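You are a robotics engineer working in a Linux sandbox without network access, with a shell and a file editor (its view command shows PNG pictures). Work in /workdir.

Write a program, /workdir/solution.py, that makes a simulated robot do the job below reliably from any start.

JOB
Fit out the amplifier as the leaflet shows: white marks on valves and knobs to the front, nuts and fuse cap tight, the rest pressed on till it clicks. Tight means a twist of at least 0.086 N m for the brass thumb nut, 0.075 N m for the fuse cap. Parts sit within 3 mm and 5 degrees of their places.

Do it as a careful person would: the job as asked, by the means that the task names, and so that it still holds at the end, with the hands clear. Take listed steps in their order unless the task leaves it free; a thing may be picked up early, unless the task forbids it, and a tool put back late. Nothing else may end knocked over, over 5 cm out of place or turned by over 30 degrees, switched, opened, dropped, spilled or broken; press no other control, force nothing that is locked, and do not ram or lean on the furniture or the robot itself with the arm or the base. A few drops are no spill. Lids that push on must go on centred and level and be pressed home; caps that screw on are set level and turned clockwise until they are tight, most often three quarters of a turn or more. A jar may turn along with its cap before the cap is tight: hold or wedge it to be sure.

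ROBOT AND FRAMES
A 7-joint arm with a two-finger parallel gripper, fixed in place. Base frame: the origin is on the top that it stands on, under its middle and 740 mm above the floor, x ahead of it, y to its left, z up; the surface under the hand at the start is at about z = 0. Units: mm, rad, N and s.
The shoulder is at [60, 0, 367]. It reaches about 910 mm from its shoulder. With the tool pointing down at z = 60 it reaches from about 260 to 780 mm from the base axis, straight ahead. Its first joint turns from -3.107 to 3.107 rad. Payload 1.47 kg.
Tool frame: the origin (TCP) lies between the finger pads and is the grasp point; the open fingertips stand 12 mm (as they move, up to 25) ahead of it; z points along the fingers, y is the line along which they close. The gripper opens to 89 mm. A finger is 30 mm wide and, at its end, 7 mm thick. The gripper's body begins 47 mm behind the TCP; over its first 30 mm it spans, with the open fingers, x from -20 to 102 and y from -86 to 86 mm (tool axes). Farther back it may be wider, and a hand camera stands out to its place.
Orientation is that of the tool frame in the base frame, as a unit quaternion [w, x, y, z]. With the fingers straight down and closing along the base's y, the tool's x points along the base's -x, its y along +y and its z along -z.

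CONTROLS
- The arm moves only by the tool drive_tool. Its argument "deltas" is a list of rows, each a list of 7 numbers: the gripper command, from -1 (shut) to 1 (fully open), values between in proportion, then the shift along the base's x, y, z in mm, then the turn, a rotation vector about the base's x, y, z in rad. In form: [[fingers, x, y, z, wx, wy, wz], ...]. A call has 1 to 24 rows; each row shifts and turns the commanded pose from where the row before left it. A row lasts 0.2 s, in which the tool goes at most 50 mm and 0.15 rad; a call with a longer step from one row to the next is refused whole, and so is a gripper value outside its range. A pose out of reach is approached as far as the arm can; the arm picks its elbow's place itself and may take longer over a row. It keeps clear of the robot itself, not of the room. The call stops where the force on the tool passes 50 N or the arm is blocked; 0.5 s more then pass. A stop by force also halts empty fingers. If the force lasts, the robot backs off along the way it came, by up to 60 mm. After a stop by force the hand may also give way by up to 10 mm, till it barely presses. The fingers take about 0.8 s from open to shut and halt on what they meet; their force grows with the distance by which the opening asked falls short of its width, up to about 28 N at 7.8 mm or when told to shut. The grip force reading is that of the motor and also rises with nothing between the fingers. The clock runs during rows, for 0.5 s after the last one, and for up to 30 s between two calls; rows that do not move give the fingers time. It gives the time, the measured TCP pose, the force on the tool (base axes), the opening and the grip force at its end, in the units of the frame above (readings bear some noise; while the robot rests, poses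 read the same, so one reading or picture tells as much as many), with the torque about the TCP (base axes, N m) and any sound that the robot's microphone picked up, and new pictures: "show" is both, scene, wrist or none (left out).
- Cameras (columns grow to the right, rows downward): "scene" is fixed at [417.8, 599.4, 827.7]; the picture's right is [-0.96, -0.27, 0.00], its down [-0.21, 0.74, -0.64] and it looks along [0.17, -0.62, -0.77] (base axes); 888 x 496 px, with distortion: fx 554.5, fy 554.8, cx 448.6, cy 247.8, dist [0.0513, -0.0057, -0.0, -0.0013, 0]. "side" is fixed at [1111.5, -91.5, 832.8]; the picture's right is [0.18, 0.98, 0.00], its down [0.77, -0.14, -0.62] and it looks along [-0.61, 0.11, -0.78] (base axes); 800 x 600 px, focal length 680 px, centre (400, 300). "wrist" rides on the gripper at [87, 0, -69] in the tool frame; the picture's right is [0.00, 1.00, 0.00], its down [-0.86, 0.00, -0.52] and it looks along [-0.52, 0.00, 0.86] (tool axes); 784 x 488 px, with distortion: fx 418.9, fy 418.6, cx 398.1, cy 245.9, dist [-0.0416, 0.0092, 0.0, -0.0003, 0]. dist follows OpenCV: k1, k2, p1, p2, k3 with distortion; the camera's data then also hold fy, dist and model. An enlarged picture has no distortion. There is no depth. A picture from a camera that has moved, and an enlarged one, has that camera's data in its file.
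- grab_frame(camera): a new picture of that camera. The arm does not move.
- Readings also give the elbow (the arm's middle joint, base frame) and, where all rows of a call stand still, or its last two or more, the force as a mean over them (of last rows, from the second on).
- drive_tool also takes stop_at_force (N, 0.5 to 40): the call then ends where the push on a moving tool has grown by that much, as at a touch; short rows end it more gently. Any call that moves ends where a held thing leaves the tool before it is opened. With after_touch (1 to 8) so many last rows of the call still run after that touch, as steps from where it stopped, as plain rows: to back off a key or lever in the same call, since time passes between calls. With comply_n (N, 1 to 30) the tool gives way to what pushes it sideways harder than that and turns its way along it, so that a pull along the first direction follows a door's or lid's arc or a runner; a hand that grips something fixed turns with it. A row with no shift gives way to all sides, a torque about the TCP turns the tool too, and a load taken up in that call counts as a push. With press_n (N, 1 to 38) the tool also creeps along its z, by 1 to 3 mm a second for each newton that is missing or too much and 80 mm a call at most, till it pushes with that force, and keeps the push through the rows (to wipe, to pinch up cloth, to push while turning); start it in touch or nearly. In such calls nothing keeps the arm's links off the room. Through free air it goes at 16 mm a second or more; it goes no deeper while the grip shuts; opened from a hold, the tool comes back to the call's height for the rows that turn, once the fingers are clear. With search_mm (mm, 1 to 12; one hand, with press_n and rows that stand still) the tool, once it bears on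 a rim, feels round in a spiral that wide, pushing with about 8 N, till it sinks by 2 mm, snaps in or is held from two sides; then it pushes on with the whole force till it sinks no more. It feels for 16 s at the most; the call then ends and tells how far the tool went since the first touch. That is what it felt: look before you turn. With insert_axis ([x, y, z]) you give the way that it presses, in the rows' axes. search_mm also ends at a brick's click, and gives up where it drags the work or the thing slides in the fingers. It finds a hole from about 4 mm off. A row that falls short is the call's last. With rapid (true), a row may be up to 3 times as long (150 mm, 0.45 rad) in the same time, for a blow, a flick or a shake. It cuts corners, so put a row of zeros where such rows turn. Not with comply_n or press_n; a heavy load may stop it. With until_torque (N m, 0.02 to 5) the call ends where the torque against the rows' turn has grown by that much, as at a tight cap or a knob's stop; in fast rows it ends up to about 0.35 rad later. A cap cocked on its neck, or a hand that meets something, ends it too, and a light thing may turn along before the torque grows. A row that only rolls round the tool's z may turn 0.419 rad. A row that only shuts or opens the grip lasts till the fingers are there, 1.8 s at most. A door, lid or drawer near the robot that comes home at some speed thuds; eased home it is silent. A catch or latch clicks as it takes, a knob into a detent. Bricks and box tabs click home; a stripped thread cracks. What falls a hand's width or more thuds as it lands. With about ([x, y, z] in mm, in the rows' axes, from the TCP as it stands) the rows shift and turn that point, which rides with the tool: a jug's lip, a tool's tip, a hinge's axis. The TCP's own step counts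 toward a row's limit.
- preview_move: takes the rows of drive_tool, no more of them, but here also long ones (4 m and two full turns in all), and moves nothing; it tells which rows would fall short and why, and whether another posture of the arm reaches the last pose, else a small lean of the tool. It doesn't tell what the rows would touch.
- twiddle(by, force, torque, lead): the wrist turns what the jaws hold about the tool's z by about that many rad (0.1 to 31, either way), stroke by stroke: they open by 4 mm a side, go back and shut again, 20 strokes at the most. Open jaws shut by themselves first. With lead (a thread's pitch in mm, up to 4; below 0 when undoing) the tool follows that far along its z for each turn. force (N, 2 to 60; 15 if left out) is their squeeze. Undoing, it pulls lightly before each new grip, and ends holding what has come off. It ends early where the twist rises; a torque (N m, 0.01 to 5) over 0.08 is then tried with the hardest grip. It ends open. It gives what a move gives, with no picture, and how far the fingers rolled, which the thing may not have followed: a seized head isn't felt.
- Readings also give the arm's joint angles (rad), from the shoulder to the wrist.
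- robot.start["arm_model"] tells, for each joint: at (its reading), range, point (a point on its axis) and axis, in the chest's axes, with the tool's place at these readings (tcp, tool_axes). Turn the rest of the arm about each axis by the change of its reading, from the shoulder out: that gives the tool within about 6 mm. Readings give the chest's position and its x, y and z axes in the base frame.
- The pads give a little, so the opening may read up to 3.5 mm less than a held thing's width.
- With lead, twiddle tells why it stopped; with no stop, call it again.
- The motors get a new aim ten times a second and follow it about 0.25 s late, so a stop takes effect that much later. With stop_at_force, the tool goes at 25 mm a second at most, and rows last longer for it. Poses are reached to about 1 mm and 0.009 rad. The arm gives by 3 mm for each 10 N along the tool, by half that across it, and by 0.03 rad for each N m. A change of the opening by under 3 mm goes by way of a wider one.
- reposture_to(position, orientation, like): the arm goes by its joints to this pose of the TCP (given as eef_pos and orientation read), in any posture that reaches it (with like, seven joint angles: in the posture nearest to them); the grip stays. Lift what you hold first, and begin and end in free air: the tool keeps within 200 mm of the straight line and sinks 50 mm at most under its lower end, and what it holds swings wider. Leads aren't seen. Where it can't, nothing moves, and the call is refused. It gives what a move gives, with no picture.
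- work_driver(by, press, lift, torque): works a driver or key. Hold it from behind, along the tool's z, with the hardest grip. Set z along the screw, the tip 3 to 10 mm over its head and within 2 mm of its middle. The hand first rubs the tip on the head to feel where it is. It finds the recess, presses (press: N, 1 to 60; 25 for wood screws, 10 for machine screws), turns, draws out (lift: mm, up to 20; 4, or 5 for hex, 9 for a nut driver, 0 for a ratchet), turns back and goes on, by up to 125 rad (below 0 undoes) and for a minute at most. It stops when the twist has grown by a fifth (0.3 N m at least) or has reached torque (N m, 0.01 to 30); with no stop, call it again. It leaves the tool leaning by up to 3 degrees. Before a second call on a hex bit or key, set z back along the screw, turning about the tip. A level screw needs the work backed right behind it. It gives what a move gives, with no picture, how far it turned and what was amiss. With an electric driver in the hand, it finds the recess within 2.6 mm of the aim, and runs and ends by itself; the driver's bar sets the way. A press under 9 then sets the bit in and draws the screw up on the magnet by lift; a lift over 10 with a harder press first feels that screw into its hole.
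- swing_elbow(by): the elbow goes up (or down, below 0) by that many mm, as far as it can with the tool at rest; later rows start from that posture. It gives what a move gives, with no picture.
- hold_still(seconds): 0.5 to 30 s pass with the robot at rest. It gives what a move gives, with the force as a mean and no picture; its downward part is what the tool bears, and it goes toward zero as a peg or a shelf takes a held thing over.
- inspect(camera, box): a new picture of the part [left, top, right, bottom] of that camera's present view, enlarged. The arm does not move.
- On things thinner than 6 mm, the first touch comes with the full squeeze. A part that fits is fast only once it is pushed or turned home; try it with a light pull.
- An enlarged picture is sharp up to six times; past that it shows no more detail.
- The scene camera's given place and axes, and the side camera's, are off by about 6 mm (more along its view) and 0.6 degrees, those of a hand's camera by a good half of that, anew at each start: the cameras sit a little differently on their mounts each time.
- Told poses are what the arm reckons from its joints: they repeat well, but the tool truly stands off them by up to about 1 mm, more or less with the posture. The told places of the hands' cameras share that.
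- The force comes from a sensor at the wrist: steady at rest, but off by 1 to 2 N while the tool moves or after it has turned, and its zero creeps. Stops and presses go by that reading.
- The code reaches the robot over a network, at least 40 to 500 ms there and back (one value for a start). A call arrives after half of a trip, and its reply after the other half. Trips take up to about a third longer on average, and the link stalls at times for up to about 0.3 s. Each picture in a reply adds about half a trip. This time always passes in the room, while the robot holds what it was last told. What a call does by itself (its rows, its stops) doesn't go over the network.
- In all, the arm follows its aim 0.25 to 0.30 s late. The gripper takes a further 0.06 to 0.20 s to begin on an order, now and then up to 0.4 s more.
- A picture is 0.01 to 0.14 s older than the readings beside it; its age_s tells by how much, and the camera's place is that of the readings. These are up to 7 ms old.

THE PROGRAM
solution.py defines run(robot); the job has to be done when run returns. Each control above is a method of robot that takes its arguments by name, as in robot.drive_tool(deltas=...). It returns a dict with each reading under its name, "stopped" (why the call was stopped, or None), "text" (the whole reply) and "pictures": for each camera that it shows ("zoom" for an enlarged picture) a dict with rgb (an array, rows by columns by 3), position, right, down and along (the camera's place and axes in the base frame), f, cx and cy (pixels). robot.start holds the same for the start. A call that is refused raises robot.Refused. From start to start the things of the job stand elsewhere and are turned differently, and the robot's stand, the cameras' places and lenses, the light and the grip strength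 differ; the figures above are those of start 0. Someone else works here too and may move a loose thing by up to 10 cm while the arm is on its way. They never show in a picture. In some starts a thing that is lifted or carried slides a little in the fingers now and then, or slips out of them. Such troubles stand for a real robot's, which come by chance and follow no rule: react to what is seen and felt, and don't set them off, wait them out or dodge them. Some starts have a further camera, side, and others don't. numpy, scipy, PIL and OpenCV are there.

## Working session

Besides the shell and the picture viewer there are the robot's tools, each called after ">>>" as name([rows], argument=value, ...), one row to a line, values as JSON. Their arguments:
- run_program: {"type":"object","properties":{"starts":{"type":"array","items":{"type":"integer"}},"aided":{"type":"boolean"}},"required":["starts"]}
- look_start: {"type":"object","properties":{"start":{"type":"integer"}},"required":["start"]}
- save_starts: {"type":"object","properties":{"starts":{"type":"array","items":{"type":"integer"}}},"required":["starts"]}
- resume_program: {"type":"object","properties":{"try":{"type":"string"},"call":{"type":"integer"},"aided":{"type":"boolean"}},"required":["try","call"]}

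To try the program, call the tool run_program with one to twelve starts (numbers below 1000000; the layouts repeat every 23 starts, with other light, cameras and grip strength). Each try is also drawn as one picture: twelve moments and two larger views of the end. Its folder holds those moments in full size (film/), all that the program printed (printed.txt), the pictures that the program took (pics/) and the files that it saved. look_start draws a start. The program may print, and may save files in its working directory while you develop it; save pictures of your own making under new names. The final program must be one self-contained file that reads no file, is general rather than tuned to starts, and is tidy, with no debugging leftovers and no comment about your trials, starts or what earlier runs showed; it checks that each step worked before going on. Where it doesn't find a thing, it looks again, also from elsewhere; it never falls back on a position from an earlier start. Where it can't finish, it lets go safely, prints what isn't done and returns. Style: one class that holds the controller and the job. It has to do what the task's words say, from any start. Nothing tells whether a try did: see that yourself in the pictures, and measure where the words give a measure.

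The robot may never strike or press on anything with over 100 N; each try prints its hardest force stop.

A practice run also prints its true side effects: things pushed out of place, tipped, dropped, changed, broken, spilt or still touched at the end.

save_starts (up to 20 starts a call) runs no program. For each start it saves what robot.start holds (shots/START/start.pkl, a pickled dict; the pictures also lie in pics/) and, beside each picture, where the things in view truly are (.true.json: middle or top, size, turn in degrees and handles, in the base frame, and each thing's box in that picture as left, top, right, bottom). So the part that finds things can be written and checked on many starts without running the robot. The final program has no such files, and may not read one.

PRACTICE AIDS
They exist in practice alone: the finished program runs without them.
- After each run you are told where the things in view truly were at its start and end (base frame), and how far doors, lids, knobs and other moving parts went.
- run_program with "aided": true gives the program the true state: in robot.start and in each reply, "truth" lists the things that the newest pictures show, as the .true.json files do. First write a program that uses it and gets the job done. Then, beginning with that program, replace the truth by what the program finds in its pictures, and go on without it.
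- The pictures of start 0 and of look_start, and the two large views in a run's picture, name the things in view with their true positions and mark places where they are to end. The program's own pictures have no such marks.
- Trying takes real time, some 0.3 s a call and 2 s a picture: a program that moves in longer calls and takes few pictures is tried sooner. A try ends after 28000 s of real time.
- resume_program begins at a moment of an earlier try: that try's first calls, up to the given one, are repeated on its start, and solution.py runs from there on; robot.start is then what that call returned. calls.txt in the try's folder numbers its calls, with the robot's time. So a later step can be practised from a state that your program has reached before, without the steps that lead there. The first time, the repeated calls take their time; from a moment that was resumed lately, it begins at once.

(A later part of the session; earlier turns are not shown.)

```bash
cd /workdir && wc -l main.py && sed -n 1,420p main.py
```

```text
1204 main.py
"""Fits out the valve amplifier in the order of its leaflet.

Lengths are in mm, angles in rad, forces in N. The chassis frame has its origin on the top
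plate in the middle of the socket row, x to the right as seen from the front, y to the back.
A part's frame has its origin under its axis, on the surface that it stands on, z up.
"""
from functools import lru_cache
from itertools import product
from types import SimpleNamespace as Record

import cv2
import numpy as np
from scipy.optimize import least_squares
from scipy.spatial.transform import Rotation as Rot

UP = np.array([0.0, 0.0, 1.0])
SHOULDER = np.array([60.0, 0.0, 367.0])
UPPER_ARM, FOREARM = 297.0, 352.0
ELBOW_UP = [0.0, -0.1, 0.0, 2.0, 0.0, 1.2, 0.0]
WRIST_RANGE = 2.75
FULL_OPENING = 88.8
PLUMB_LEAN = 0.543
LEANS = np.radians([0, 7, -7, 14, -14, 20, 28, 36, 45])
STILL = np.zeros(6)

MAT_COLOUR = np.array([90, 155, 122], "f4")
MAT_THICKNESS = 12.0
PLATE_HEIGHT = 50.0
SOCKET_TOP = 15.0
SOCKET_X = (-90.0, -31.0, 31.0, 90.0)
TILE = 40
PLAIN_MARK = 0.2
MARK_PLAY = np.radians(2.5)
LIKELY = 0.5
PIN_HOLES = [(8.73 * np.cos(a), 8.73 * np.sin(a)) for a in np.radians(np.arange(22.5, 360, 45))]


# Obstacles on and round the chassis: x, y, half length, half width, corner radius, top.
FIXTURES = ([(0, 0, 2000, 2000, 0, -PLATE_HEIGHT), (0, 8, 123, 86, 5, 0), (0, 62, 26, 18, 5, 44),
             (-96, -54, 0, 0, 8, 18), (-52, -54, 0, 0, 5, 7)]
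            + [(x, 0, 0, 0, 15, SOCKET_TOP) for x in SOCKET_X]
            + [(x, 62, 0, 0, 19, 10) for x in (-90, 90)]
            + [(x, 62, 0, 0, 3, 56) for x in (-22, 22)]
            + [(x, -54, 0, 0, 3, 14) for x in (0, 70)]
            + [(-22, 370 + 20 * i, 220, 197, 5, 40 * i - 20) for i in range(7)])


def shape_of(rims=(), walls=(), holes=(), lines=(), **more):
    """Edges: rims (z, radius, side), walls (z, z, radius), holes (x, y, z, radius) and lines."""
    return Record(rims=rims, walls=walls, holes=holes, lines=lines, **more)


def kind_of(name, seats, radius, height, width, tips, entry, rest=0.0, half=(0, 0), cup=None,
            mark=None, thread=None, **more):
    """A kind of part.

    width is what the pads span with the fingertips at the height tips. Its foot meets the
    seat at the height entry over the plate and ends at rest. tints are rims of a known colour.
    """
    return shape_of(name=name, seats=seats, radius=radius, height=height, width=width, tips=tips,
                    entry=entry, rest=rest, half=half, cup=cup, mark=mark, thread=thread, **more)


def valve(colour, dome):
    return dict(rims=[(15.6, 15.9, "near"), (33.9, 15.95, "near"), (34.9, 14, "near"),
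                      (44, 11.85, "near"), (dome - 14, 11.85, "near"), (dome, 12.3, "all")],
                walls=[(17, 31, 15.9)], mark=((0, -16, 19), (0, -16, 31)),
                tints=[(colour, 34, 15, "near"), ("grey", dome, 6, "all")],
                cup=Record(radius=18, top=15, rims=[(0, 17.9, "near")], walls=[]))


def knurled(radius, top):
    return dict(rims=[(top - 0.6, radius + 0.65, "far"), (top, radius, "near"),
                      (top - 1, radius + 0.85, "near"), (0.4, radius + 0.85, "near")], walls=[(1, top - 1, radius + 0.87)],
                tints=[("black", top, radius - 2, "all")])


SOCKET = shape_of(holes=[(x, y, 0, 1.5) for x, y in PIN_HOLES] + [(0, 0, 0, 4.2)])
COVER = kind_of("transformer cover", [(0, 62)], 4, 47, 70, 14, 44, half=(31, 23),
                holes=[(x, 0, 47, 2.9) for x in (-22, 22)], tints=[("black", 47, 14, "all")],
                lines=[((-30, y, 47), (30, y, 47)) for y in (-27, 27)]
                + [((x, -22, 47), (x, 22, 47)) for x in (-35, 35)])
NUT = kind_of("brass thumb nut", [(-22, 62), (22, 62)], 9, 14, 17.5, 4, 56, rest=47,
              rims=[(14, 8.38, "all"), (14, 2.72, "all"), (4.4, 8.87, "near")],
              walls=[(5, 13, 8.95)], tints=[("brass", 14, 5.5, "all")],
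              thread=Record(pitch=0.8, tight=0.086, aim=0.135))
CAPACITOR = kind_of("capacitor", [(-90, 62), (90, 62)], 15, 48, 30, 16, 10,
                    rims=[(48, 10.7, "all"), (47, 14.9, "far"), (1.4, 15, "near")],
                    walls=[(3, 45, 14.9)], tints=[("blue", 47.5, 12.8, "all")])
SMALL_VALVE = kind_of("small valve", [(-31, 0), (31, 0)], 16, 82, 28.5, 38, 14, **valve("maroon", 76.3))
LARGE_VALVE = kind_of("large valve", [(-90, 0), (90, 0)], 17, 104, 32.5, 47, 14, **valve("black", 97.3))
GUARD = kind_of("valve guard", [(-90, 0), (90, 0)], 22.5, 76, 45, 54, 10,
                rims=[(76, 22.4, "all"), (76, 19.83, "all"), (9.35, 22.4, "near"),
                      (62, 22.4, "near"), (62, 19.83, "far")],
                walls=[(62, 75, 22.4)], tints=[("grey", 76, 21.1, "all")])
FUSE = kind_of("fuse", [(-96, -54)], 3, 32, 6, 22, 18, rims=[(32, 2.5, "all"), (25.5, 3.05, "near")],
               walls=[(13, 25, 2.9)], tints=[("grey", 12, 6.7, "near")],
               cup=Record(radius=10, top=12, walls=[(1, 11, 8.9)],
                          rims=[(12, 8.95, "all"), (12, 4.4, "near"), (0, 8.9, "near")]))
FUSE_CAP = kind_of("fuse cap", [(-96, -54)], 11, 24, 22, 7, 18, rest=12, **knurled(10, 24),
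                   thread=Record(pitch=1.5, tight=0.075, aim=0.16))
LENS = kind_of("lamp lens", [(-52, -54)], 8.5, 15, 17, 3.5, 7, walls=[(1, 11, 8.44)],
               rims=[(15, 4.97, "all"), (11.5, 8.46, "all"), (0, 8.44, "near")],
               tints=[("red", 14, 5.5, "all")])
LARGE_KNOB = kind_of("large knob", [(0, -54)], 18, 20, 36, 4, 14, rest=3, **knurled(17, 20),
                     mark=((0, -5, 20), (0, -16, 20)))
SMALL_KNOB = kind_of("small knob", [(70, -54)], 11, 18, 22, 4, 14, rest=3, **knurled(10, 18),
                     mark=((0, -4, 18), (0, -9, 18)))
LEAFLET = (COVER, NUT, CAPACITOR, SMALL_VALVE, LARGE_VALVE, GUARD, FUSE, FUSE_CAP, LENS,
           LARGE_KNOB, SMALL_KNOB)


def wrap(angle):
    return (angle + np.pi) % (2 * np.pi) - np.pi


def unit(vectors):
    return vectors / np.linalg.norm(vectors, axis=-1, keepdims=True)


def level(angles):
    """Level unit vectors at these compass angles."""
    return np.stack([np.cos(angles), np.sin(angles), np.zeros_like(angles)], axis=-1)


def spin(angle):
    return Rot.from_rotvec(angle * UP)


def downward(yaw, lean=0.0):
    """Fingers down with the camera's side towards yaw, then leant towards that side."""
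    return spin(yaw) * Rot.from_rotvec([np.pi, 0, 0]) * Rot.from_rotvec([0, lean, 0])


def heading(turn):
    """The yaw of a tool orientation made by downward()."""
    closing = turn.apply([0, 1, 0])
    return np.arctan2(closing[0], -closing[1])


def bearing(point):
    return np.arctan2(point[1] - SHOULDER[1], point[0] - SHOULDER[0])


def wrist_angle(point, turn):
    return wrap(heading(turn) - bearing(point))


def wrist_place(point, turn):
    """Where the arm's wrist lies from the shoulder at this pose of the tool."""
    axis = turn.apply(UP)
    arm = point - 247 * axis - SHOULDER
    return arm - 76 * unit(arm - (arm @ axis) * axis)


def spare_reach(point, turn):
    return UPPER_ARM + FOREARM - np.linalg.norm(wrist_place(point, turn))


def elbow_room(point, turn):
    """How much farther the raised elbow may swing back at this pose; a wall may be close."""
    wrist = wrist_place(point, turn)
    length = np.linalg.norm(wrist)
    fold = (UPPER_ARM ** 2 + length ** 2 - FOREARM ** 2) / (2 * UPPER_ARM * length)
    return 90 + UPPER_ARM * np.cos(np.arcsin(wrist[2] / length) + np.arccos(np.clip(fold, -1, 1)))


def reachable(point, turn):
    wrist = wrist_place(point, turn)
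    return (elbow_room(point, turn) > 0 and spare_reach(point, turn) > 5
            and abs(wrist_angle(point, turn)) < WRIST_RANGE
            and abs(bearing(SHOULDER + wrist)) < 1.1 and np.linalg.norm(wrist) > 180)


def within_reach(point, turn):
    """The point, shifted away from the robot or towards it as far as the arm needs."""
    outward = level(bearing(point))
    while elbow_room(point, turn) < 0 and np.linalg.norm(point[:2]) < 600:
        point = point + 4 * outward
    while spare_reach(point, turn) < 5 and np.linalg.norm(point[:2]) > 600:
        point = point - 4 * outward
    return point


def fingertip(opening):
    """How far the fingertips stand ahead of the TCP."""
    return np.sqrt(55 ** 2 - (opening / 2 - 9) ** 2) - 30


@lru_cache(maxsize=None)
def hand_points(opening):
    """Points on the hand and its camera, in the tool frame."""
    tip, side = fingertip(opening), opening / 2
    boxes = [((-26, 26), (0, 52), (-43, -43)), ((-32, 32), (0, 52), (-85, -85)),
             ((-38, 38), (0, 52), (-125, -125)), ((-45, 45), (0, 52), (-170, -170)),
             ((-58, -33), (0, 15), (-88, -77)), ((72, 110), (0, 16), (-90, -58)),
             ((30, 72), (0, 12), (-80, -80)),
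             ((-16, 16), (side, side + 7), (tip - 40, tip)),
             ((-9, 9), (side + 14, side + 14), (tip - 40, tip - 9)),
             ((-15, 15), (side + 19, side + 19), (tip - 50, tip - 38)),
             ((-8, 8), (side + 19, side + 36), (tip - 60, tip - 50)),
             ((-8, 8), (side + 36, side + 53), (tip - 75, tip - 60))]
    half = np.array([point for box in boxes for point in product(
        *(np.linspace(low, high, int(np.ceil((high - low) / 11)) + 1) for low, high in box))])
    return np.vstack([half, half * [1, -1, 1]])


def project(view, points):
    local = (points - view.position) @ view.axes.T
    return (local[..., :2] / np.maximum(local[..., 2:], 1) * view.f + view.centre).astype("f4")


def on_plane(view, pixels, height):
    """The points at this height that these pixels show."""
    rays = (pixels - view.centre) / view.f @ view.axes[:2] + view.axes[2]
    return view.position + rays * ((height - view.position[2]) / rays[..., 2:])


def sample(image, pixels):
    """The image's values at a table of pixels, NaN outside of it."""
    return cv2.remap(image, np.ascontiguousarray(pixels), None, cv2.INTER_LINEAR,
                     borderValue=(np.nan,) * 4)


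def outline(shape, eye, origin, turn):
    """Points on the edges of a shape that show from eye, and the edges' directions."""
    local = turn.inv().apply(eye - origin)
    facing, distance = np.arctan2(local[1], local[0]), np.hypot(local[0], local[1])
    points, directions = [], []

    def add_arc(centre, radius, first, last):
        count = int(np.clip((last - first) * radius / 1.5, 4, 32))
        angles = facing + first + (np.arange(count) + 0.5) / count * (last - first)
        points.append(centre + radius * level(angles))
        directions.append(level(angles + np.pi / 2))

    def add_line(start, end):
        count = int(np.clip(np.linalg.norm(end - start) / 2, 2, 24))
        points.append(start + np.outer((np.arange(count) + 0.5) / count, end - start))
        directions.append(np.tile(unit(end - start), (count, 1)))

    for height, radius, side in shape.rims:
        flank = np.arccos(min(1.0, radius / max(distance, 1e-3)))
        first, last = {"all": (-np.pi, np.pi), "near": (-flank, flank),
                       "far": (flank, 2 * np.pi - flank)}[side]
        if last - first < 0.5:
            first, last = -np.pi, np.pi
        add_arc(height * UP, radius, first, last)
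    for x, y, height, radius in shape.holes:
        add_arc(np.array([x, y, height]), radius, -np.pi, np.pi)
    for low, high, radius in shape.walls:
        if distance > radius + 0.15 * local[2]:
            for sign in (-1, 1):
                foot = radius * level(facing + sign * np.arccos(radius / distance))
                add_line(foot + low * UP, foot + high * UP)
    for start, end in shape.lines:
        add_line(np.array(start, float), np.array(end, float))
    return origin + turn.apply(np.vstack(points)), turn.apply(np.vstack(directions))


def edge_offsets(view, points, directions, reach):
    """How far the picture's edges lie from these points, and along which normals."""
    rays = points - view.position
    normals = unit(np.cross(rays, directions))
    pixel = np.linalg.norm(rays[0]) / view.f
    count = int(max(4, 2 * reach / pixel))
    steps = np.arange(-count, count + 1) * pixel / 2
    strip = sample(view.light, project(view, points[:, None] + steps[:, None] * normals[:, None]))
    slope = np.nan_to_num(np.linalg.norm(np.gradient(strip, axis=1), axis=2))
    contrast = slope / np.nan_to_num(strip.mean(axis=2) + 0.003, nan=1) ** 0.7
    rising = np.diff(slope, axis=1) > 0
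    peaks = contrast[:, 1:-1] * (rising[:, :-1] & ~rising[:, 1:])
    best = (np.sqrt(peaks) * (1.5 - np.abs(steps[1:-1]) / steps[-1])).argmax(axis=1)
    rows = np.arange(len(points))
    before, at, after = (slope[rows, best + i] for i in range(3))
    offsets = steps[best + 1] + pixel / 4 * (before - after) / (before - 2 * at + after - 1e-9)
    strength = peaks[rows, best]
    return offsets, normals, strength ** 2 / (strength ** 2 + 0.012 ** 2)


def fit_pose(shape, views, origin, turn, spread, axes=np.eye(3), reaches=(1.6, 1.0, 0.6, 0.4)):
    """Moves a shape's outline onto the pictures' edges.

    spread is how far it may shift along and turn about each of axes. Returns the origin,
    the turn and the share of the outline that lies on edges.
    """
    moved = np.zeros(6)
    stiffness = np.diag(1 / np.maximum(spread, 1e-6) ** 2)
    for reach in reaches:
        slopes, offsets, weights = [], [], []
        for view in views:
            points, directions = outline(shape, view.position, origin, turn)
            offset, normals, weight = edge_offsets(view, points, directions, reach)
            slopes.append(np.c_[normals @ axes.T, np.cross(points - origin, normals) @ axes.T])
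            offsets.append(np.where(weight > 0, offset, 0))
            weights.append(weight)
        slopes, offsets, weights = np.vstack(slopes), np.hstack(offsets), np.hstack(weights)
        step = np.zeros(6)
        for _ in range(6):
            misses = offsets - slopes @ step
            weighted = slopes.T * weights / (1 + (3 * misses / reach) ** 2) ** 2 / 0.3 ** 2
            step = np.linalg.solve(weighted @ slopes + stiffness,
                                   weighted @ offsets - stiffness @ moved)
        moved += step
        origin, turn = origin + step[:3] @ axes, Rot.from_rotvec(step[3:] @ axes) * turn
    return origin, turn, np.mean(weights * (np.abs(misses) < reach * 0.6))


def socket_matches(view, centre, yaw, half, pitch, turns=(0.0,)):
    """How well a valve socket matches at each point of a level patch, and those points."""
    def patch(half):
        steps = np.arange(-int(half / pitch), int(half / pitch) + 1) * pitch
        return np.dstack([*np.meshgrid(steps, steps), np.zeros((len(steps),) * 2)])

    points, face = centre + patch(half) @ spin(yaw).as_matrix().T, patch(13)
    grey = np.nan_to_num(sample(view.smooth, project(view, points))).mean(axis=2)
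    matches = []
    for turn in turns:
        gap = np.min([np.linalg.norm(face - spin(turn).apply([x, y, z]), axis=2) - radius
                      for x, y, z, radius in SOCKET.holes], axis=0)
        template = np.clip(gap / pitch + 0.5, 0, 1).astype("f4")
        matches.append(cv2.matchTemplate(grey, template, cv2.TM_CCOEFF_NORMED))
    border = len(face) // 2
    return np.max(matches, axis=0), points[border:-border, border:-border]


def is_green(rgb):
    red, green, blue = np.moveaxis(rgb.astype("f4"), -1, 0)
    return (green > 1.25 * red + 4) & (green > 1.03 * blue) & (blue > 0.85 * red)


def footprint(kind):
    """The radius that a loose part surely takes up."""
    return kind.cup.radius if kind.cup else kind.radius + min(kind.half)


def standing(kind):
    """The shape of a loose part, with the cup that it stands in."""
    if kind.cup:
        return shape_of(rims=kind.rims + kind.cup.rims, walls=kind.walls + kind.cup.walls)
    return kind


def digest(view, point, density=1.5):
    """The picture at so many pixels to the mm round point, as edge directions and colours."""
    scale = min(1.0, density * np.linalg.norm(point - view.position) / view.f)
    rgb = cv2.resize(view.rgb, None, fx=scale, fy=scale, interpolation=cv2.INTER_AREA).astype("f4")
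    mat = is_green(rgb)
    if mat.mean() > 0.05:
        rgb *= MAT_COLOUR / np.median(rgb[mat], axis=0)
    smooth = cv2.GaussianBlur(rgb, (0, 0), 0.8)
    down, across = np.gradient(smooth, axis=(0, 1))
    tensor = np.dstack([down ** 2 - across ** 2, -2 * across * down]).reshape(*mat.shape, 2, 3)
    power = cv2.GaussianBlur((down ** 2 + across ** 2).sum(axis=2), (0, 0), 1.5)
    edges = cv2.GaussianBlur(tensor.sum(axis=3), (0, 0), 1.5) / (power + 40)[..., None]
    red, green, blue = np.moveaxis(smooth, 2, 0) + 8
    grey = smooth.max(axis=2) + 8 < 1.3 * (smooth.min(axis=2) + 12)
    colours = {"grey": grey & (green > 70), "black": grey & (green < 160),
               "red": red > 1.5 * green, "maroon": red > 1.13 * green,
               "blue": (blue > 1.25 * green) & (blue > 1.4 * red),
               "brass": (red > green) & (green > 0.67 * red) & (green > 1.1 * blue) | (red > 215)
               & (green > 215)}
    return Record(position=view.position, axes=view.axes, f=view.f * scale, edges=edges,
                  centre=(view.centre + 0.5) * scale - 0.5,
                  colours={name: mask.astype("f4") for name, mask in colours.items()})


def edge_match(shape, digested, origin, turn, shifts=np.zeros((1, 3))):
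    """How well the picture's edges suit a shape at origin plus each of shifts."""
    points, directions = outline(shape, digested.position, origin, turn)
    dx, dy = unit(project(digested, points + directions) - project(digested, points)).T
    edges = sample(digested.edges, project(digested, points + shifts[:, None]))
    suits = (edges * np.c_[dx * dx - dy * dy, 2 * dx * dy]).sum(axis=2)
    return np.nansum(suits, axis=1) / np.maximum(np.isfinite(suits).sum(axis=1), 0.7 * len(points))


def tint_match(kind, digested, origin, turn, shifts=np.zeros((1, 3))):
    """How well the picture's colours suit a part at origin plus each of shifts."""
    shares = []
    for colour, *rim in kind.tints:
        points = outline(shape_of([rim]), digested.position, origin, turn)[0] + shifts[:, None]
        shares.append(np.nan_to_num(sample(digested.colours[colour], project(digested, points))))
    return np.prod([share.mean(axis=1) for share in shares], axis=0)


def likeness(kind, shape, digests, origin, turn, shifts=np.zeros((1, 3))):
    """Edges and colours together, as the best pictures have them; 0.5 and more is a find."""
    edges = [edge_match(shape, digested, origin, turn, shifts) for digested in digests]
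    tints = [tint_match(kind, digested, origin, turn, shifts) for digested in digests]
    return np.sort(edges, axis=0)[-2:].mean(axis=0) * (0.5 + 0.5 * np.max(tints, axis=0))


def spot_parts(kind, views, digests, tiles, frame):
    """Parts of this kind that seem to stand on these tiles of the bench, with their scores."""
    shape = standing(kind)
    shifts = np.array(list(product(np.arange(-TILE, TILE + 1, 4) / 2, repeat=2)))
    shifts = np.c_[shifts, np.zeros(len(shifts))]
    turns = [frame * spin(angle) for angle in np.arange(0, np.pi if kind is COVER else 0.1, np.pi / 18)]
    for tile in tiles:
        tints = [tint_match(kind, each, tile, turns[0], shifts) for each in digests]
        near = shifts[np.max(tints, axis=0) > 0.5]
        if not len(near):
            continue
        scores = np.array([likeness(kind, shape, digests, tile, turn, near) for turn in turns])
        turn, shift = np.unravel_index(scores.argmax(), scores.shape)
        if scores.max() < 0.3:
            continue
        origin, turn, _ = fit_pose(shape, views, tile + near[shift], turns[turn],
                                   [2, 2, 0, 0, 0, 0.1 * (kind is COVER)], reaches=(3, 2, 1.3))
        score = likeness(kind, shape, digests, origin, turn)[0]
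        if kind is LARGE_VALVE and any(tint_match(SMALL_VALVE, each, origin, turn) > 0.6
                                       for each in digests):
            continue
        if kind in (LARGE_KNOB, SMALL_KNOB, FUSE_CAP):
            marks = [find_mark(kind, view, origin, turn) for view in views]
            angle, plain = sorted(marks, key=lambda mark: mark[1])[-2]
            if (plain > PLAIN_MARK) != (kind is not FUSE_CAP):
                continue
            turn = turn * spin(angle * (kind is not FUSE_CAP))
        yield Record(kind=kind, origin=origin, turn=turn, score=score, mark_seen=False)
```

```bash
cd /workdir && sed -n 420,830p main.py
```

```text
        yield Record(kind=kind, origin=origin, turn=turn, score=score, mark_seen=False)


def find_mark(kind, view, origin, turn):
    """The turn about the part's axis that brings its white mark onto the picture's, and how
    plainly the mark shows."""
    angles = np.radians(np.arange(-180, 180, 1.0))
    stripe = np.linspace(*(kind.mark or ((0, -4, kind.height), (0, -9, kind.height))), 6)
    spins = turn.as_matrix() @ Rot.from_rotvec(np.outer(angles, UP)).as_matrix()
    left, middle, right = (
        np.nan_to_num(sample(view.smooth, project(
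            view, origin + (stripe + [x, 0, 0]) @ spins.transpose(0, 2, 1))).min(axis=2)).mean(axis=1)
        for x in (-2.6, 0, 2.6))
    contrast = (middle - np.maximum(left, right)) / (middle + 20)
    if kind.cup:
        contrast *= -spins[:, :, 1] @ unit((view.position - origin) * [1, 1, 0]) > 0.45
    best = angles[contrast.argmax()]
    weights = np.maximum(contrast - contrast.max() / 2, 0) * (np.abs(wrap(angles - best)) < 0.5)
    return best + weights @ wrap(angles - best) / (weights.sum() + 1e-9), contrast.max()


def hull_points(kind):
    """Points round a part's foot and top, in its own frame."""
    ring = level(np.arange(16) * np.pi / 8)
    foot = np.vstack([kind.radius * ring + np.sign(ring.round(3)) * [*kind.half, 0], [0, 0, 0]])
    return np.vstack([foot, foot + kind.height * UP])


class Fitter:
    """The robot's controller and the job."""

    def __init__(self, robot):
        self.robot = robot
        self.reading = robot.start
        self.aim = self.pose()
        self.opening = FULL_OPENING
        self.sounds = []
        self.camera_error = np.zeros(6)
        self.mount = None
        self.origin, self.frame = None, None
        self.loose, self.fitted, self.cups = [], [], []
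        self.held = None

    # Moving

    def pose(self):
        w, x, y, z = self.reading["orientation"]
        return np.array(self.reading["eef_pos"], float), Rot.from_quat([x, y, z, w])

    def note(self, reading):
        self.reading = reading
        for line in reading["text"].splitlines():
            if line.startswith("heard"):
                self.sounds.append(line)

    def drive(self, steps, **options):
        """Runs steps of a shift and a turn each; False if they were stopped."""
        grip = float(np.clip(2 * self.opening / FULL_OPENING - 1, -1, 1))
        rows = [[grip, *map(float, step)] for step in steps]
        for first in range(0, len(rows), 24):
            self.note(self.robot.drive_tool(deltas=rows[first:first + 24], show="none", **options))
            if self.reading["stopped"]:
                break
        if self.held and "left the tool" in self.reading["text"]:
            self.note(self.robot.drive_tool(deltas=[[grip, *STILL]] * 4, show="none"))
            self.reading["stopped"] = True
        if self.held and self.reading["opening"] < 2:
            name, self.held = self.held.kind.name, None
            self.aim = self.pose()
            raise RuntimeError(f"the {name} slipped out of the fingers")
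        return not self.reading["stopped"]

    def grip(self, opening):
        self.opening = opening
        self.drive([STILL])

    @staticmethod
    def path(start, goal, stride):
        """Poses from start to goal that turn the wrist the way that it can go."""
        yaw = (wrap(bearing(goal[0]) - bearing(start[0]))
               + wrist_angle(*goal) - wrist_angle(*start))
        rest = (spin(-yaw) * goal[1] * start[1].inv()).as_rotvec()
        count = int(np.ceil(max(np.linalg.norm(goal[0] - start[0]) / stride,
                                (abs(yaw) + np.linalg.norm(rest)) / 0.145, 1)))
        return [(start[0] + share * (goal[0] - start[0]),
                 spin(share * yaw) * Rot.from_rotvec(share * rest) * start[1])
                for share in np.linspace(0, 1, count + 1)]

    def follow(self, poses, **options):
        """Goes from the present aim through these poses; False if the tool did not get there."""
        steps = [[*(b[0] - a[0]), *(b[1] * a[1].inv()).as_rotvec()]
                 for a, b in zip([self.aim] + poses, poses)]
        free = self.drive(steps, **options)
        self.aim, goal = self.pose(), poses[-1]
        if not free or np.linalg.norm(self.aim[0] - goal[0]) > 3:
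            return False
        self.aim = (self.aim[0] + goal[0]) / 2, Rot.concatenate([self.aim[1], goal[1]]).mean()
        return True

    def move(self, point, turn=None, stride=30.0, **options):
        goal = np.array(point, float), self.aim[1] if turn is None else turn
        return self.follow(self.path(self.aim, goal, stride)[1:], **options)

    def rise(self, height, stride=30.0):
        return self.move(self.aim[0] + height * UP, stride=stride)

    def safe_heights(self, poses):
        """Heights at which the hand and its load pass over everything along these poses."""
        hand = hand_points(round(max(self.reading["opening"], self.opening)))
        obstacles, heights = self.obstacles(), []
        for point, turn in poses:
            body = point + turn.apply(hand)
            if self.held:
                load = self.held.offset + self.held.tilt.apply(hull_points(self.held.kind))
                body = np.vstack([body, point + turn.apply(load) - 8 * UP])
            beside, above = self.gaps(body, obstacles)
            heights.append(point[2] + max(0, 15 - above[beside < 22].min()))
        heights = np.minimum(np.maximum.accumulate(heights),
                             np.maximum.accumulate(heights[::-1])[::-1])
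        index = np.arange(len(poses))
        return (heights - 25 * np.abs(index[:, None] - index)).max(axis=1)

    def travel(self, point, turn):
        """Goes to a pose, over whatever stands in the way."""
        self.lift_elbow()
        route = self.path(self.aim, (point, turn), 30)
        for _ in range(2):
            route = [(within_reach(np.r_[at[:2], height], facing), facing)
                     for (at, facing), height in zip(route, self.safe_heights(route))]
        crossing = [pose for leg in zip(route, route[1:]) for pose in self.path(*leg, 45)[1:]]
        arrived = ((np.linalg.norm(route[0][0] - self.aim[0]) < 1 or self.move(*route[0]))
                   and self.follow(crossing)
                   and (np.linalg.norm(route[-1][0] - point) < 1 or self.move(point, turn, 20)))
        if not arrived:
            raise RuntimeError("the arm was held up on its way")

    def lift_elbow(self):
        """Brings the elbow back on top if it has drifted to one side."""
        across = level(bearing(SHOULDER + wrist_place(*self.pose())) + np.pi / 2)
        if abs((self.reading["elbow"] - SHOULDER) @ across) > 80:
            self.note(self.robot.swing_elbow(by=200))
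            self.aim = self.pose()

    def align(self, point, turn, lever=np.zeros(3)):
        """Corrects a pose until the point at lever on the tool stands true to it."""
        for _ in range(5):
            at, facing = self.pose()
            miss = point + turn.apply(lever) - at - facing.apply(lever)
            twist = (turn * facing.inv()).as_rotvec()
            if np.linalg.norm(miss[:2]) < 0.4 and abs(miss[2]) < 0.8 and np.linalg.norm(twist) < 0.012:
                break
            self.move(point, turn, 4)

    def raise_elbow(self, point, turn):
        x, y, z, w = turn.as_quat()
        like = np.array(ELBOW_UP) + [bearing(point), 0, 0, 0, 0, 0, -wrist_angle(point, turn)]
        self.note(self.robot.reposture_to(position=list(map(float, point)), like=like.tolist(),
                                          orientation=[float(w), float(x), float(y), float(z)]))
        self.aim = self.pose()

    # Looking

    def view_of(self, picture):
        """A picture with its camera, put right by what is known of the camera's mount."""
        left, _, right = np.linalg.svd([picture["right"], picture["down"], picture["along"]])
        view = Record(rgb=picture["rgb"], f=picture["f"], told=(picture["position"], left @ right),
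                      centre=np.array([picture["cx"], picture["cy"]]))
        view.light = cv2.GaussianBlur((view.rgb.astype("f4") / 255) ** 2.2, (0, 0), 1.0)
        view.smooth = 255 * view.light ** (1 / 2.2)
        return self.remount(view, self.camera_error)

    @staticmethod
    def remount(view, error):
        position, axes = view.told
        view.position = position + error[:3] @ axes
        view.axes = Rot.from_rotvec(error[3:]).as_matrix() @ axes
        return view

    def read_mount(self):
        """Notes where the wrist camera sits on the tool, and its lens."""
        view = self.view_of(self.robot.grab_frame(camera="wrist")["pictures"]["wrist"])
        point, turn = self.pose()
        self.mount = Record(position=turn.inv().apply(view.position - point), f=view.f,
                            axes=turn.inv().apply(view.axes), centre=view.centre,
                            size=np.array(view.rgb.shape[1::-1]))

    def vantage(self, target, yaw, lean, distance):
        """The tool's pose that has target in the middle of the wrist picture."""
        turn = downward(yaw, lean)
        return target - turn.apply(self.mount.position + distance * self.mount.axes[2]), turn

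    def look(self, points):
        """An enlarged wrist picture of the region round these points."""
        point, turn = self.pose()
        pixels = project(self.mount, turn.inv().apply(np.array(points) - point))
        low, high = pixels.min(axis=0) - 8, pixels.max(axis=0) + 8
        half = min(0.5, max(*((high - low) / self.mount.size / 2), 1 / 12)) * self.mount.size
        middle = np.clip((low + high) / 2, half, self.mount.size - half)
        box = [int(round(edge)) for edge in (*(middle - half), *(middle + half))]
        return self.view_of(self.robot.inspect(camera="wrist", box=box)["pictures"]["zoom"])

    # The chassis

    def on_chassis(self, *points):
        return self.origin + self.frame.apply(np.squeeze(points))

    def front(self):
        return self.frame.as_rotvec()[2] - np.pi / 2

    def likely_spots(self):
        """Where the fixed cameras show something large on a green mat, then the bench at large."""
        for name, picture in self.robot.start["pictures"].items():
            green = is_green(cv2.blur(picture["rgb"], (3, 3))).astype(np.uint8)
            count, labels, stats, _ = cv2.connectedComponentsWithStats(green)
            if name == "wrist" or count < 2:
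                continue
            areas = stats[1:, cv2.CC_STAT_AREA]
            mat = np.isin(labels, 1 + np.flatnonzero(areas > areas.max() / 6)).astype(np.uint8)
            hull = cv2.fillConvexPoly(0 * mat, cv2.convexHull(cv2.findNonZero(mat)), 1)
            middle = cv2.minMaxLoc(cv2.distanceTransform(hull & ~mat, cv2.DIST_L2, 5))[3]
            yield on_plane(self.view_of(picture), np.array(middle), PLATE_HEIGHT)
        for radius, angle in product((450, 650), (0, -0.5, 0.5, -1.0, 1.0)):
            yield radius * level(np.float64(angle))

    def spot_sockets(self, view, spot):
        """Sets the chassis frame from the row of four sockets, if the picture shows it."""
        match, points = socket_matches(view, spot, 0.0, 220, 0.5, np.radians([0, 11, 22, 34]))
        peaks = points[(match > 0.6) & (match == cv2.dilate(match, np.ones((41, 41))))]
        for left, right in product(peaks, peaks):
            length = np.linalg.norm(right - left)
            if abs(length / np.ptp(SOCKET_X) - 1) > 0.1:
                continue
            middle, frame = (left + right) / 2, spin(np.arctan2(*(right - left)[1::-1]))
            row = middle + np.outer(SOCKET_X, right - left) / np.ptp(SOCKET_X)
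            ahead, behind = (np.mean(sample(view.smooth, project(view, middle + frame.apply(
                list(product((-12, 0, 12), (y - 5, y + 5), [0]))))[None])) for y in (-45, 62))
            if behind < ahead and np.linalg.norm(row[:, None] - peaks, axis=2).min(axis=1).max() < 4:
                self.origin, self.frame = middle - SOCKET_TOP * UP, frame
                return True
        return False

    def find_chassis(self):
        point, _ = self.pose()
        self.move(within_reach(np.r_[point[:2], max(point[2], 350)], self.aim[1]))
        for spot in self.likely_spots():
            spot[2] = MAT_THICKNESS + PLATE_HEIGHT + SOCKET_TOP
            yaw = bearing(spot)
            point, turn = self.vantage(spot - 50 * level(yaw), yaw, 0.25, 370)
            point = within_reach(point, turn)
            try:
                self.raise_elbow(point, turn)
            except self.robot.Refused:
                self.move(point, turn)
            if self.spot_sockets(self.look(spot + 150 * level(np.arange(8) * np.pi / 4)), spot):
                return
        raise RuntimeError("the amplifier was not found")

    def sight_sockets(self, view):
        """(view, place in the row, pixel) for each socket that the picture shows."""
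        for x in SOCKET_X:
            match, points = socket_matches(view, self.on_chassis([x, 0, SOCKET_TOP]),
                                           self.front(), 27, 0.25)
            if match.max() > 0.72:
                peak = np.maximum(match - 0.9 * match.max(), 0)
                yield view, x, project(view, np.tensordot(peak, points, 2) / peak.sum())

    def adjust(self, sightings):
        """Solves for the chassis frame and the camera's mount; returns each sighting's misfit."""
        def misses(values):
            row = spin(values[9]) * self.frame
            gaps = [on_plane(self.remount(view, values[:6]), pixel, values[8] + SOCKET_TOP)
                    - values[6:9] - row.apply([x, 0, 0]) for view, x, pixel in sightings]
            return np.r_[np.array(gaps)[:, :2].ravel(), values[:3] * 0.05, values[3:6] * 30]

        fit = least_squares(misses, np.r_[self.camera_error, self.origin, 0], x_scale="jac",
                            loss="soft_l1", f_scale=0.3)
        self.camera_error, self.origin = fit.x[:6], fit.x[6:9]
        self.frame = spin(fit.x[9]) * self.frame
        return np.linalg.norm(fit.fun[:-6].reshape(-1, 2), axis=1)

    def calibrate(self):
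        """Looks at the sockets from several sides."""
        sightings = []
        row = [[x, y, SOCKET_TOP] for x in (-108, 108) for y in (-18, 18)]
        stations = [(0, -2.4, 0.1), (0, -1.6, 0.45), (-60, -0.8, 0.1), (-105, 0, 0),
                    (0, 0, 0.5), (105, 0, 0), (0, 0, -0.1), (-30, 1.3, 0.2)]
        for x, yaw, lean in stations:
            pose = self.vantage(self.on_chassis([x, 0, SOCKET_TOP]), self.front() + yaw, lean,
                                205 + 40 * lean)
            if reachable(*pose):
                self.travel(*pose)
                sightings += self.sight_sockets(self.look(self.on_chassis(*row)))
        if len(sightings) >= 10:
            sightings = [each for each, miss in zip(sightings, self.adjust(sightings)) if miss < 1]
        if len(sightings) < 10 or self.adjust(sightings).mean() > 0.8:
            raise RuntimeError("the amplifier could not be measured")

    # The loose parts

    def viewpoints(self, target, distance):
        """Poses that look down on target, the steepest first, each from a new place."""
        eyes = []
        for lean, aside in product((PLUMB_LEAN, 0.4, 0.25, 0.1, -0.05), (0, -100, 100)):
            spot = target + aside * level(bearing(target) + np.pi / 2)
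            yaw = bearing(spot)
            point, turn = self.vantage(spot - 55 * level(yaw), yaw, lean, distance)
            eye = point + turn.apply(self.mount.position)
            if reachable(point, turn) and all(np.linalg.norm(eye - other) > 80 for other in eyes):
                eyes.append(eye)
                yield point, turn

    def side_of(self, point):
        return np.sign((point - self.origin) @ self.frame.apply([1, 0, 0]))

    def scan(self, side, first):
        """What seems to stand on this side of the chassis, seen from three viewpoints."""
        middle = self.on_chassis([side * 260, -10, -PLATE_HEIGHT])
        corners = middle + self.frame.apply(list(product((-200, 200), (-170, 170), [0])))
        views = []
        self.opening = FULL_OPENING
        for pose in (list(self.viewpoints(middle, 380)) * 3)[first:first + 3]:
            self.travel(*pose)
            views.append(self.look(corners))
        digests = [digest(view, middle) for view in views]
        steps = np.arange(-520, 521, TILE)
        tiles = np.array(list(product(steps, steps, [-PLATE_HEIGHT])))
        x, y, _ = self.frame.inv().apply(tiles).T
        beside = (side * x > -TILE / 2) & (side * x < 470) & (np.abs(y + 15) < 200)
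        tiles = self.origin + tiles[beside & ((np.abs(x) > 115) | (np.abs(y - 8) > 80))]
        return [part for kind in LEAFLET if self.count(kind, self.fitted) < len(kind.seats)
                for part in spot_parts(kind, views, digests, tiles, self.frame)]

    @staticmethod
    def count(kind, parts):
        return sum(part.kind is kind for part in parts)

    def survey(self, sides):
        """Finds the parts that are still loose; looks from elsewhere while any is missing."""
        found = [part for part in self.loose if self.side_of(part.origin) not in sides]
        for first in (0, 3, 6):
            for side in sides:
                found += self.scan(side, first)
            self.loose = []
            for part in sorted(found, key=lambda part: -part.score):
                free = all(np.linalg.norm(part.origin - other.origin) > footprint(part.kind)
                           + footprint(other.kind) - 2 for other in self.loose)
                wanted = self.count(part.kind, self.loose + self.fitted) < len(part.kind.seats)
                if free and wanted and part.score > LIKELY:
                    self.loose.append(part)
            if len(self.loose + self.fitted) == sum(len(kind.seats) for kind in LEAFLET):
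                return
            sides = (1, -1)

    def look_at(self, kind, origin, turn, margin=8):
        """An enlarged picture of a part; of a held valve, its base alone."""
        points = hull_points(kind)
        if self.held and kind.cup:
            points[:, 2] = np.minimum(points[:, 2], 45)
        return self.look(origin + turn.apply(points + margin * unit(points - points.mean(axis=0))))

    def sight(self, part):
        """Puts a loose part's place right from close by; False if it is not there."""
        kind, shape = part.kind, standing(part.kind)
        view = self.look_at(kind, part.origin, part.turn, 14)
        digested = digest(view, part.origin)
        shifts = np.array(list(product(range(-5, 6), range(-5, 6), [0])))
        scores = edge_match(shape, digested, part.origin, part.turn, shifts)
        origin, turn, _ = fit_pose(shape, [view], part.origin + shifts[scores.argmax()], part.turn,
                                   [1.5, 1.5, 0, 0, 0, 0.05 * (kind is COVER)])
        if edge_match(shape, digested, origin, turn)[0] < 0.45:
            return False
        part.origin, part.turn = origin, turn
        if kind.mark:
            angle, plain = find_mark(kind, view, origin, turn)
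            part.mark_seen = plain > PLAIN_MARK
            part.turn = turn * spin(angle * part.mark_seen)
        return True

    # Planning

    def obstacles(self, without=None):
        """Rows of x, y, half length, half width, corner radius, top and yaw, in the base frame."""
        yaw = self.frame.as_rotvec()[2]
        rows = [(*self.on_chassis([x, y, 0])[:2], *size, self.origin[2] + top, yaw)
                for x, y, *size, top in FIXTURES]
        rows += [(*origin[:2], 0, 0, cup.radius, origin[2] + cup.top, 0) for origin, cup in self.cups]
        rows += [(*part.origin[:2], *part.kind.half, part.kind.radius,
                  part.origin[2] + part.kind.height, part.turn.as_rotvec()[2])
                 for part in self.loose + self.fitted if part is not without]
        return np.array(rows)

    @staticmethod
    def gaps(points, obstacles):
        """How far each point is beside, and how far above, each obstacle."""
        x, y, length, width, radius, top, yaw = obstacles.T
        dx, dy, cos, sin = points[:, :1] - x, points[:, 1:2] - y, np.cos(yaw), np.sin(yaw)
        beside = np.hypot(np.maximum(np.abs(dx * cos + dy * sin) - length, 0),
                          np.maximum(np.abs(dy * cos - dx * sin) - width, 0)) - radius
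        return beside, points[:, 2:] - top

    def clearance(self, pose, opening, obstacles):
        """The room round the hand; heights are known better, so they count threefold."""
        beside, above = self.gaps(pose[0] + pose[1].apply(hand_points(round(opening))), obstacles)
        return np.maximum(beside, 3 * above).min()

    def hindrance(self, pose, opening, obstacles):
        """What speaks against working at this pose and rising from it."""
        raised = pose[0] + 100 * UP, pose[1]
        if not (reachable(*pose) and reachable(*raised)):
            return np.inf
        room = self.clearance(pose, opening, obstacles)
```

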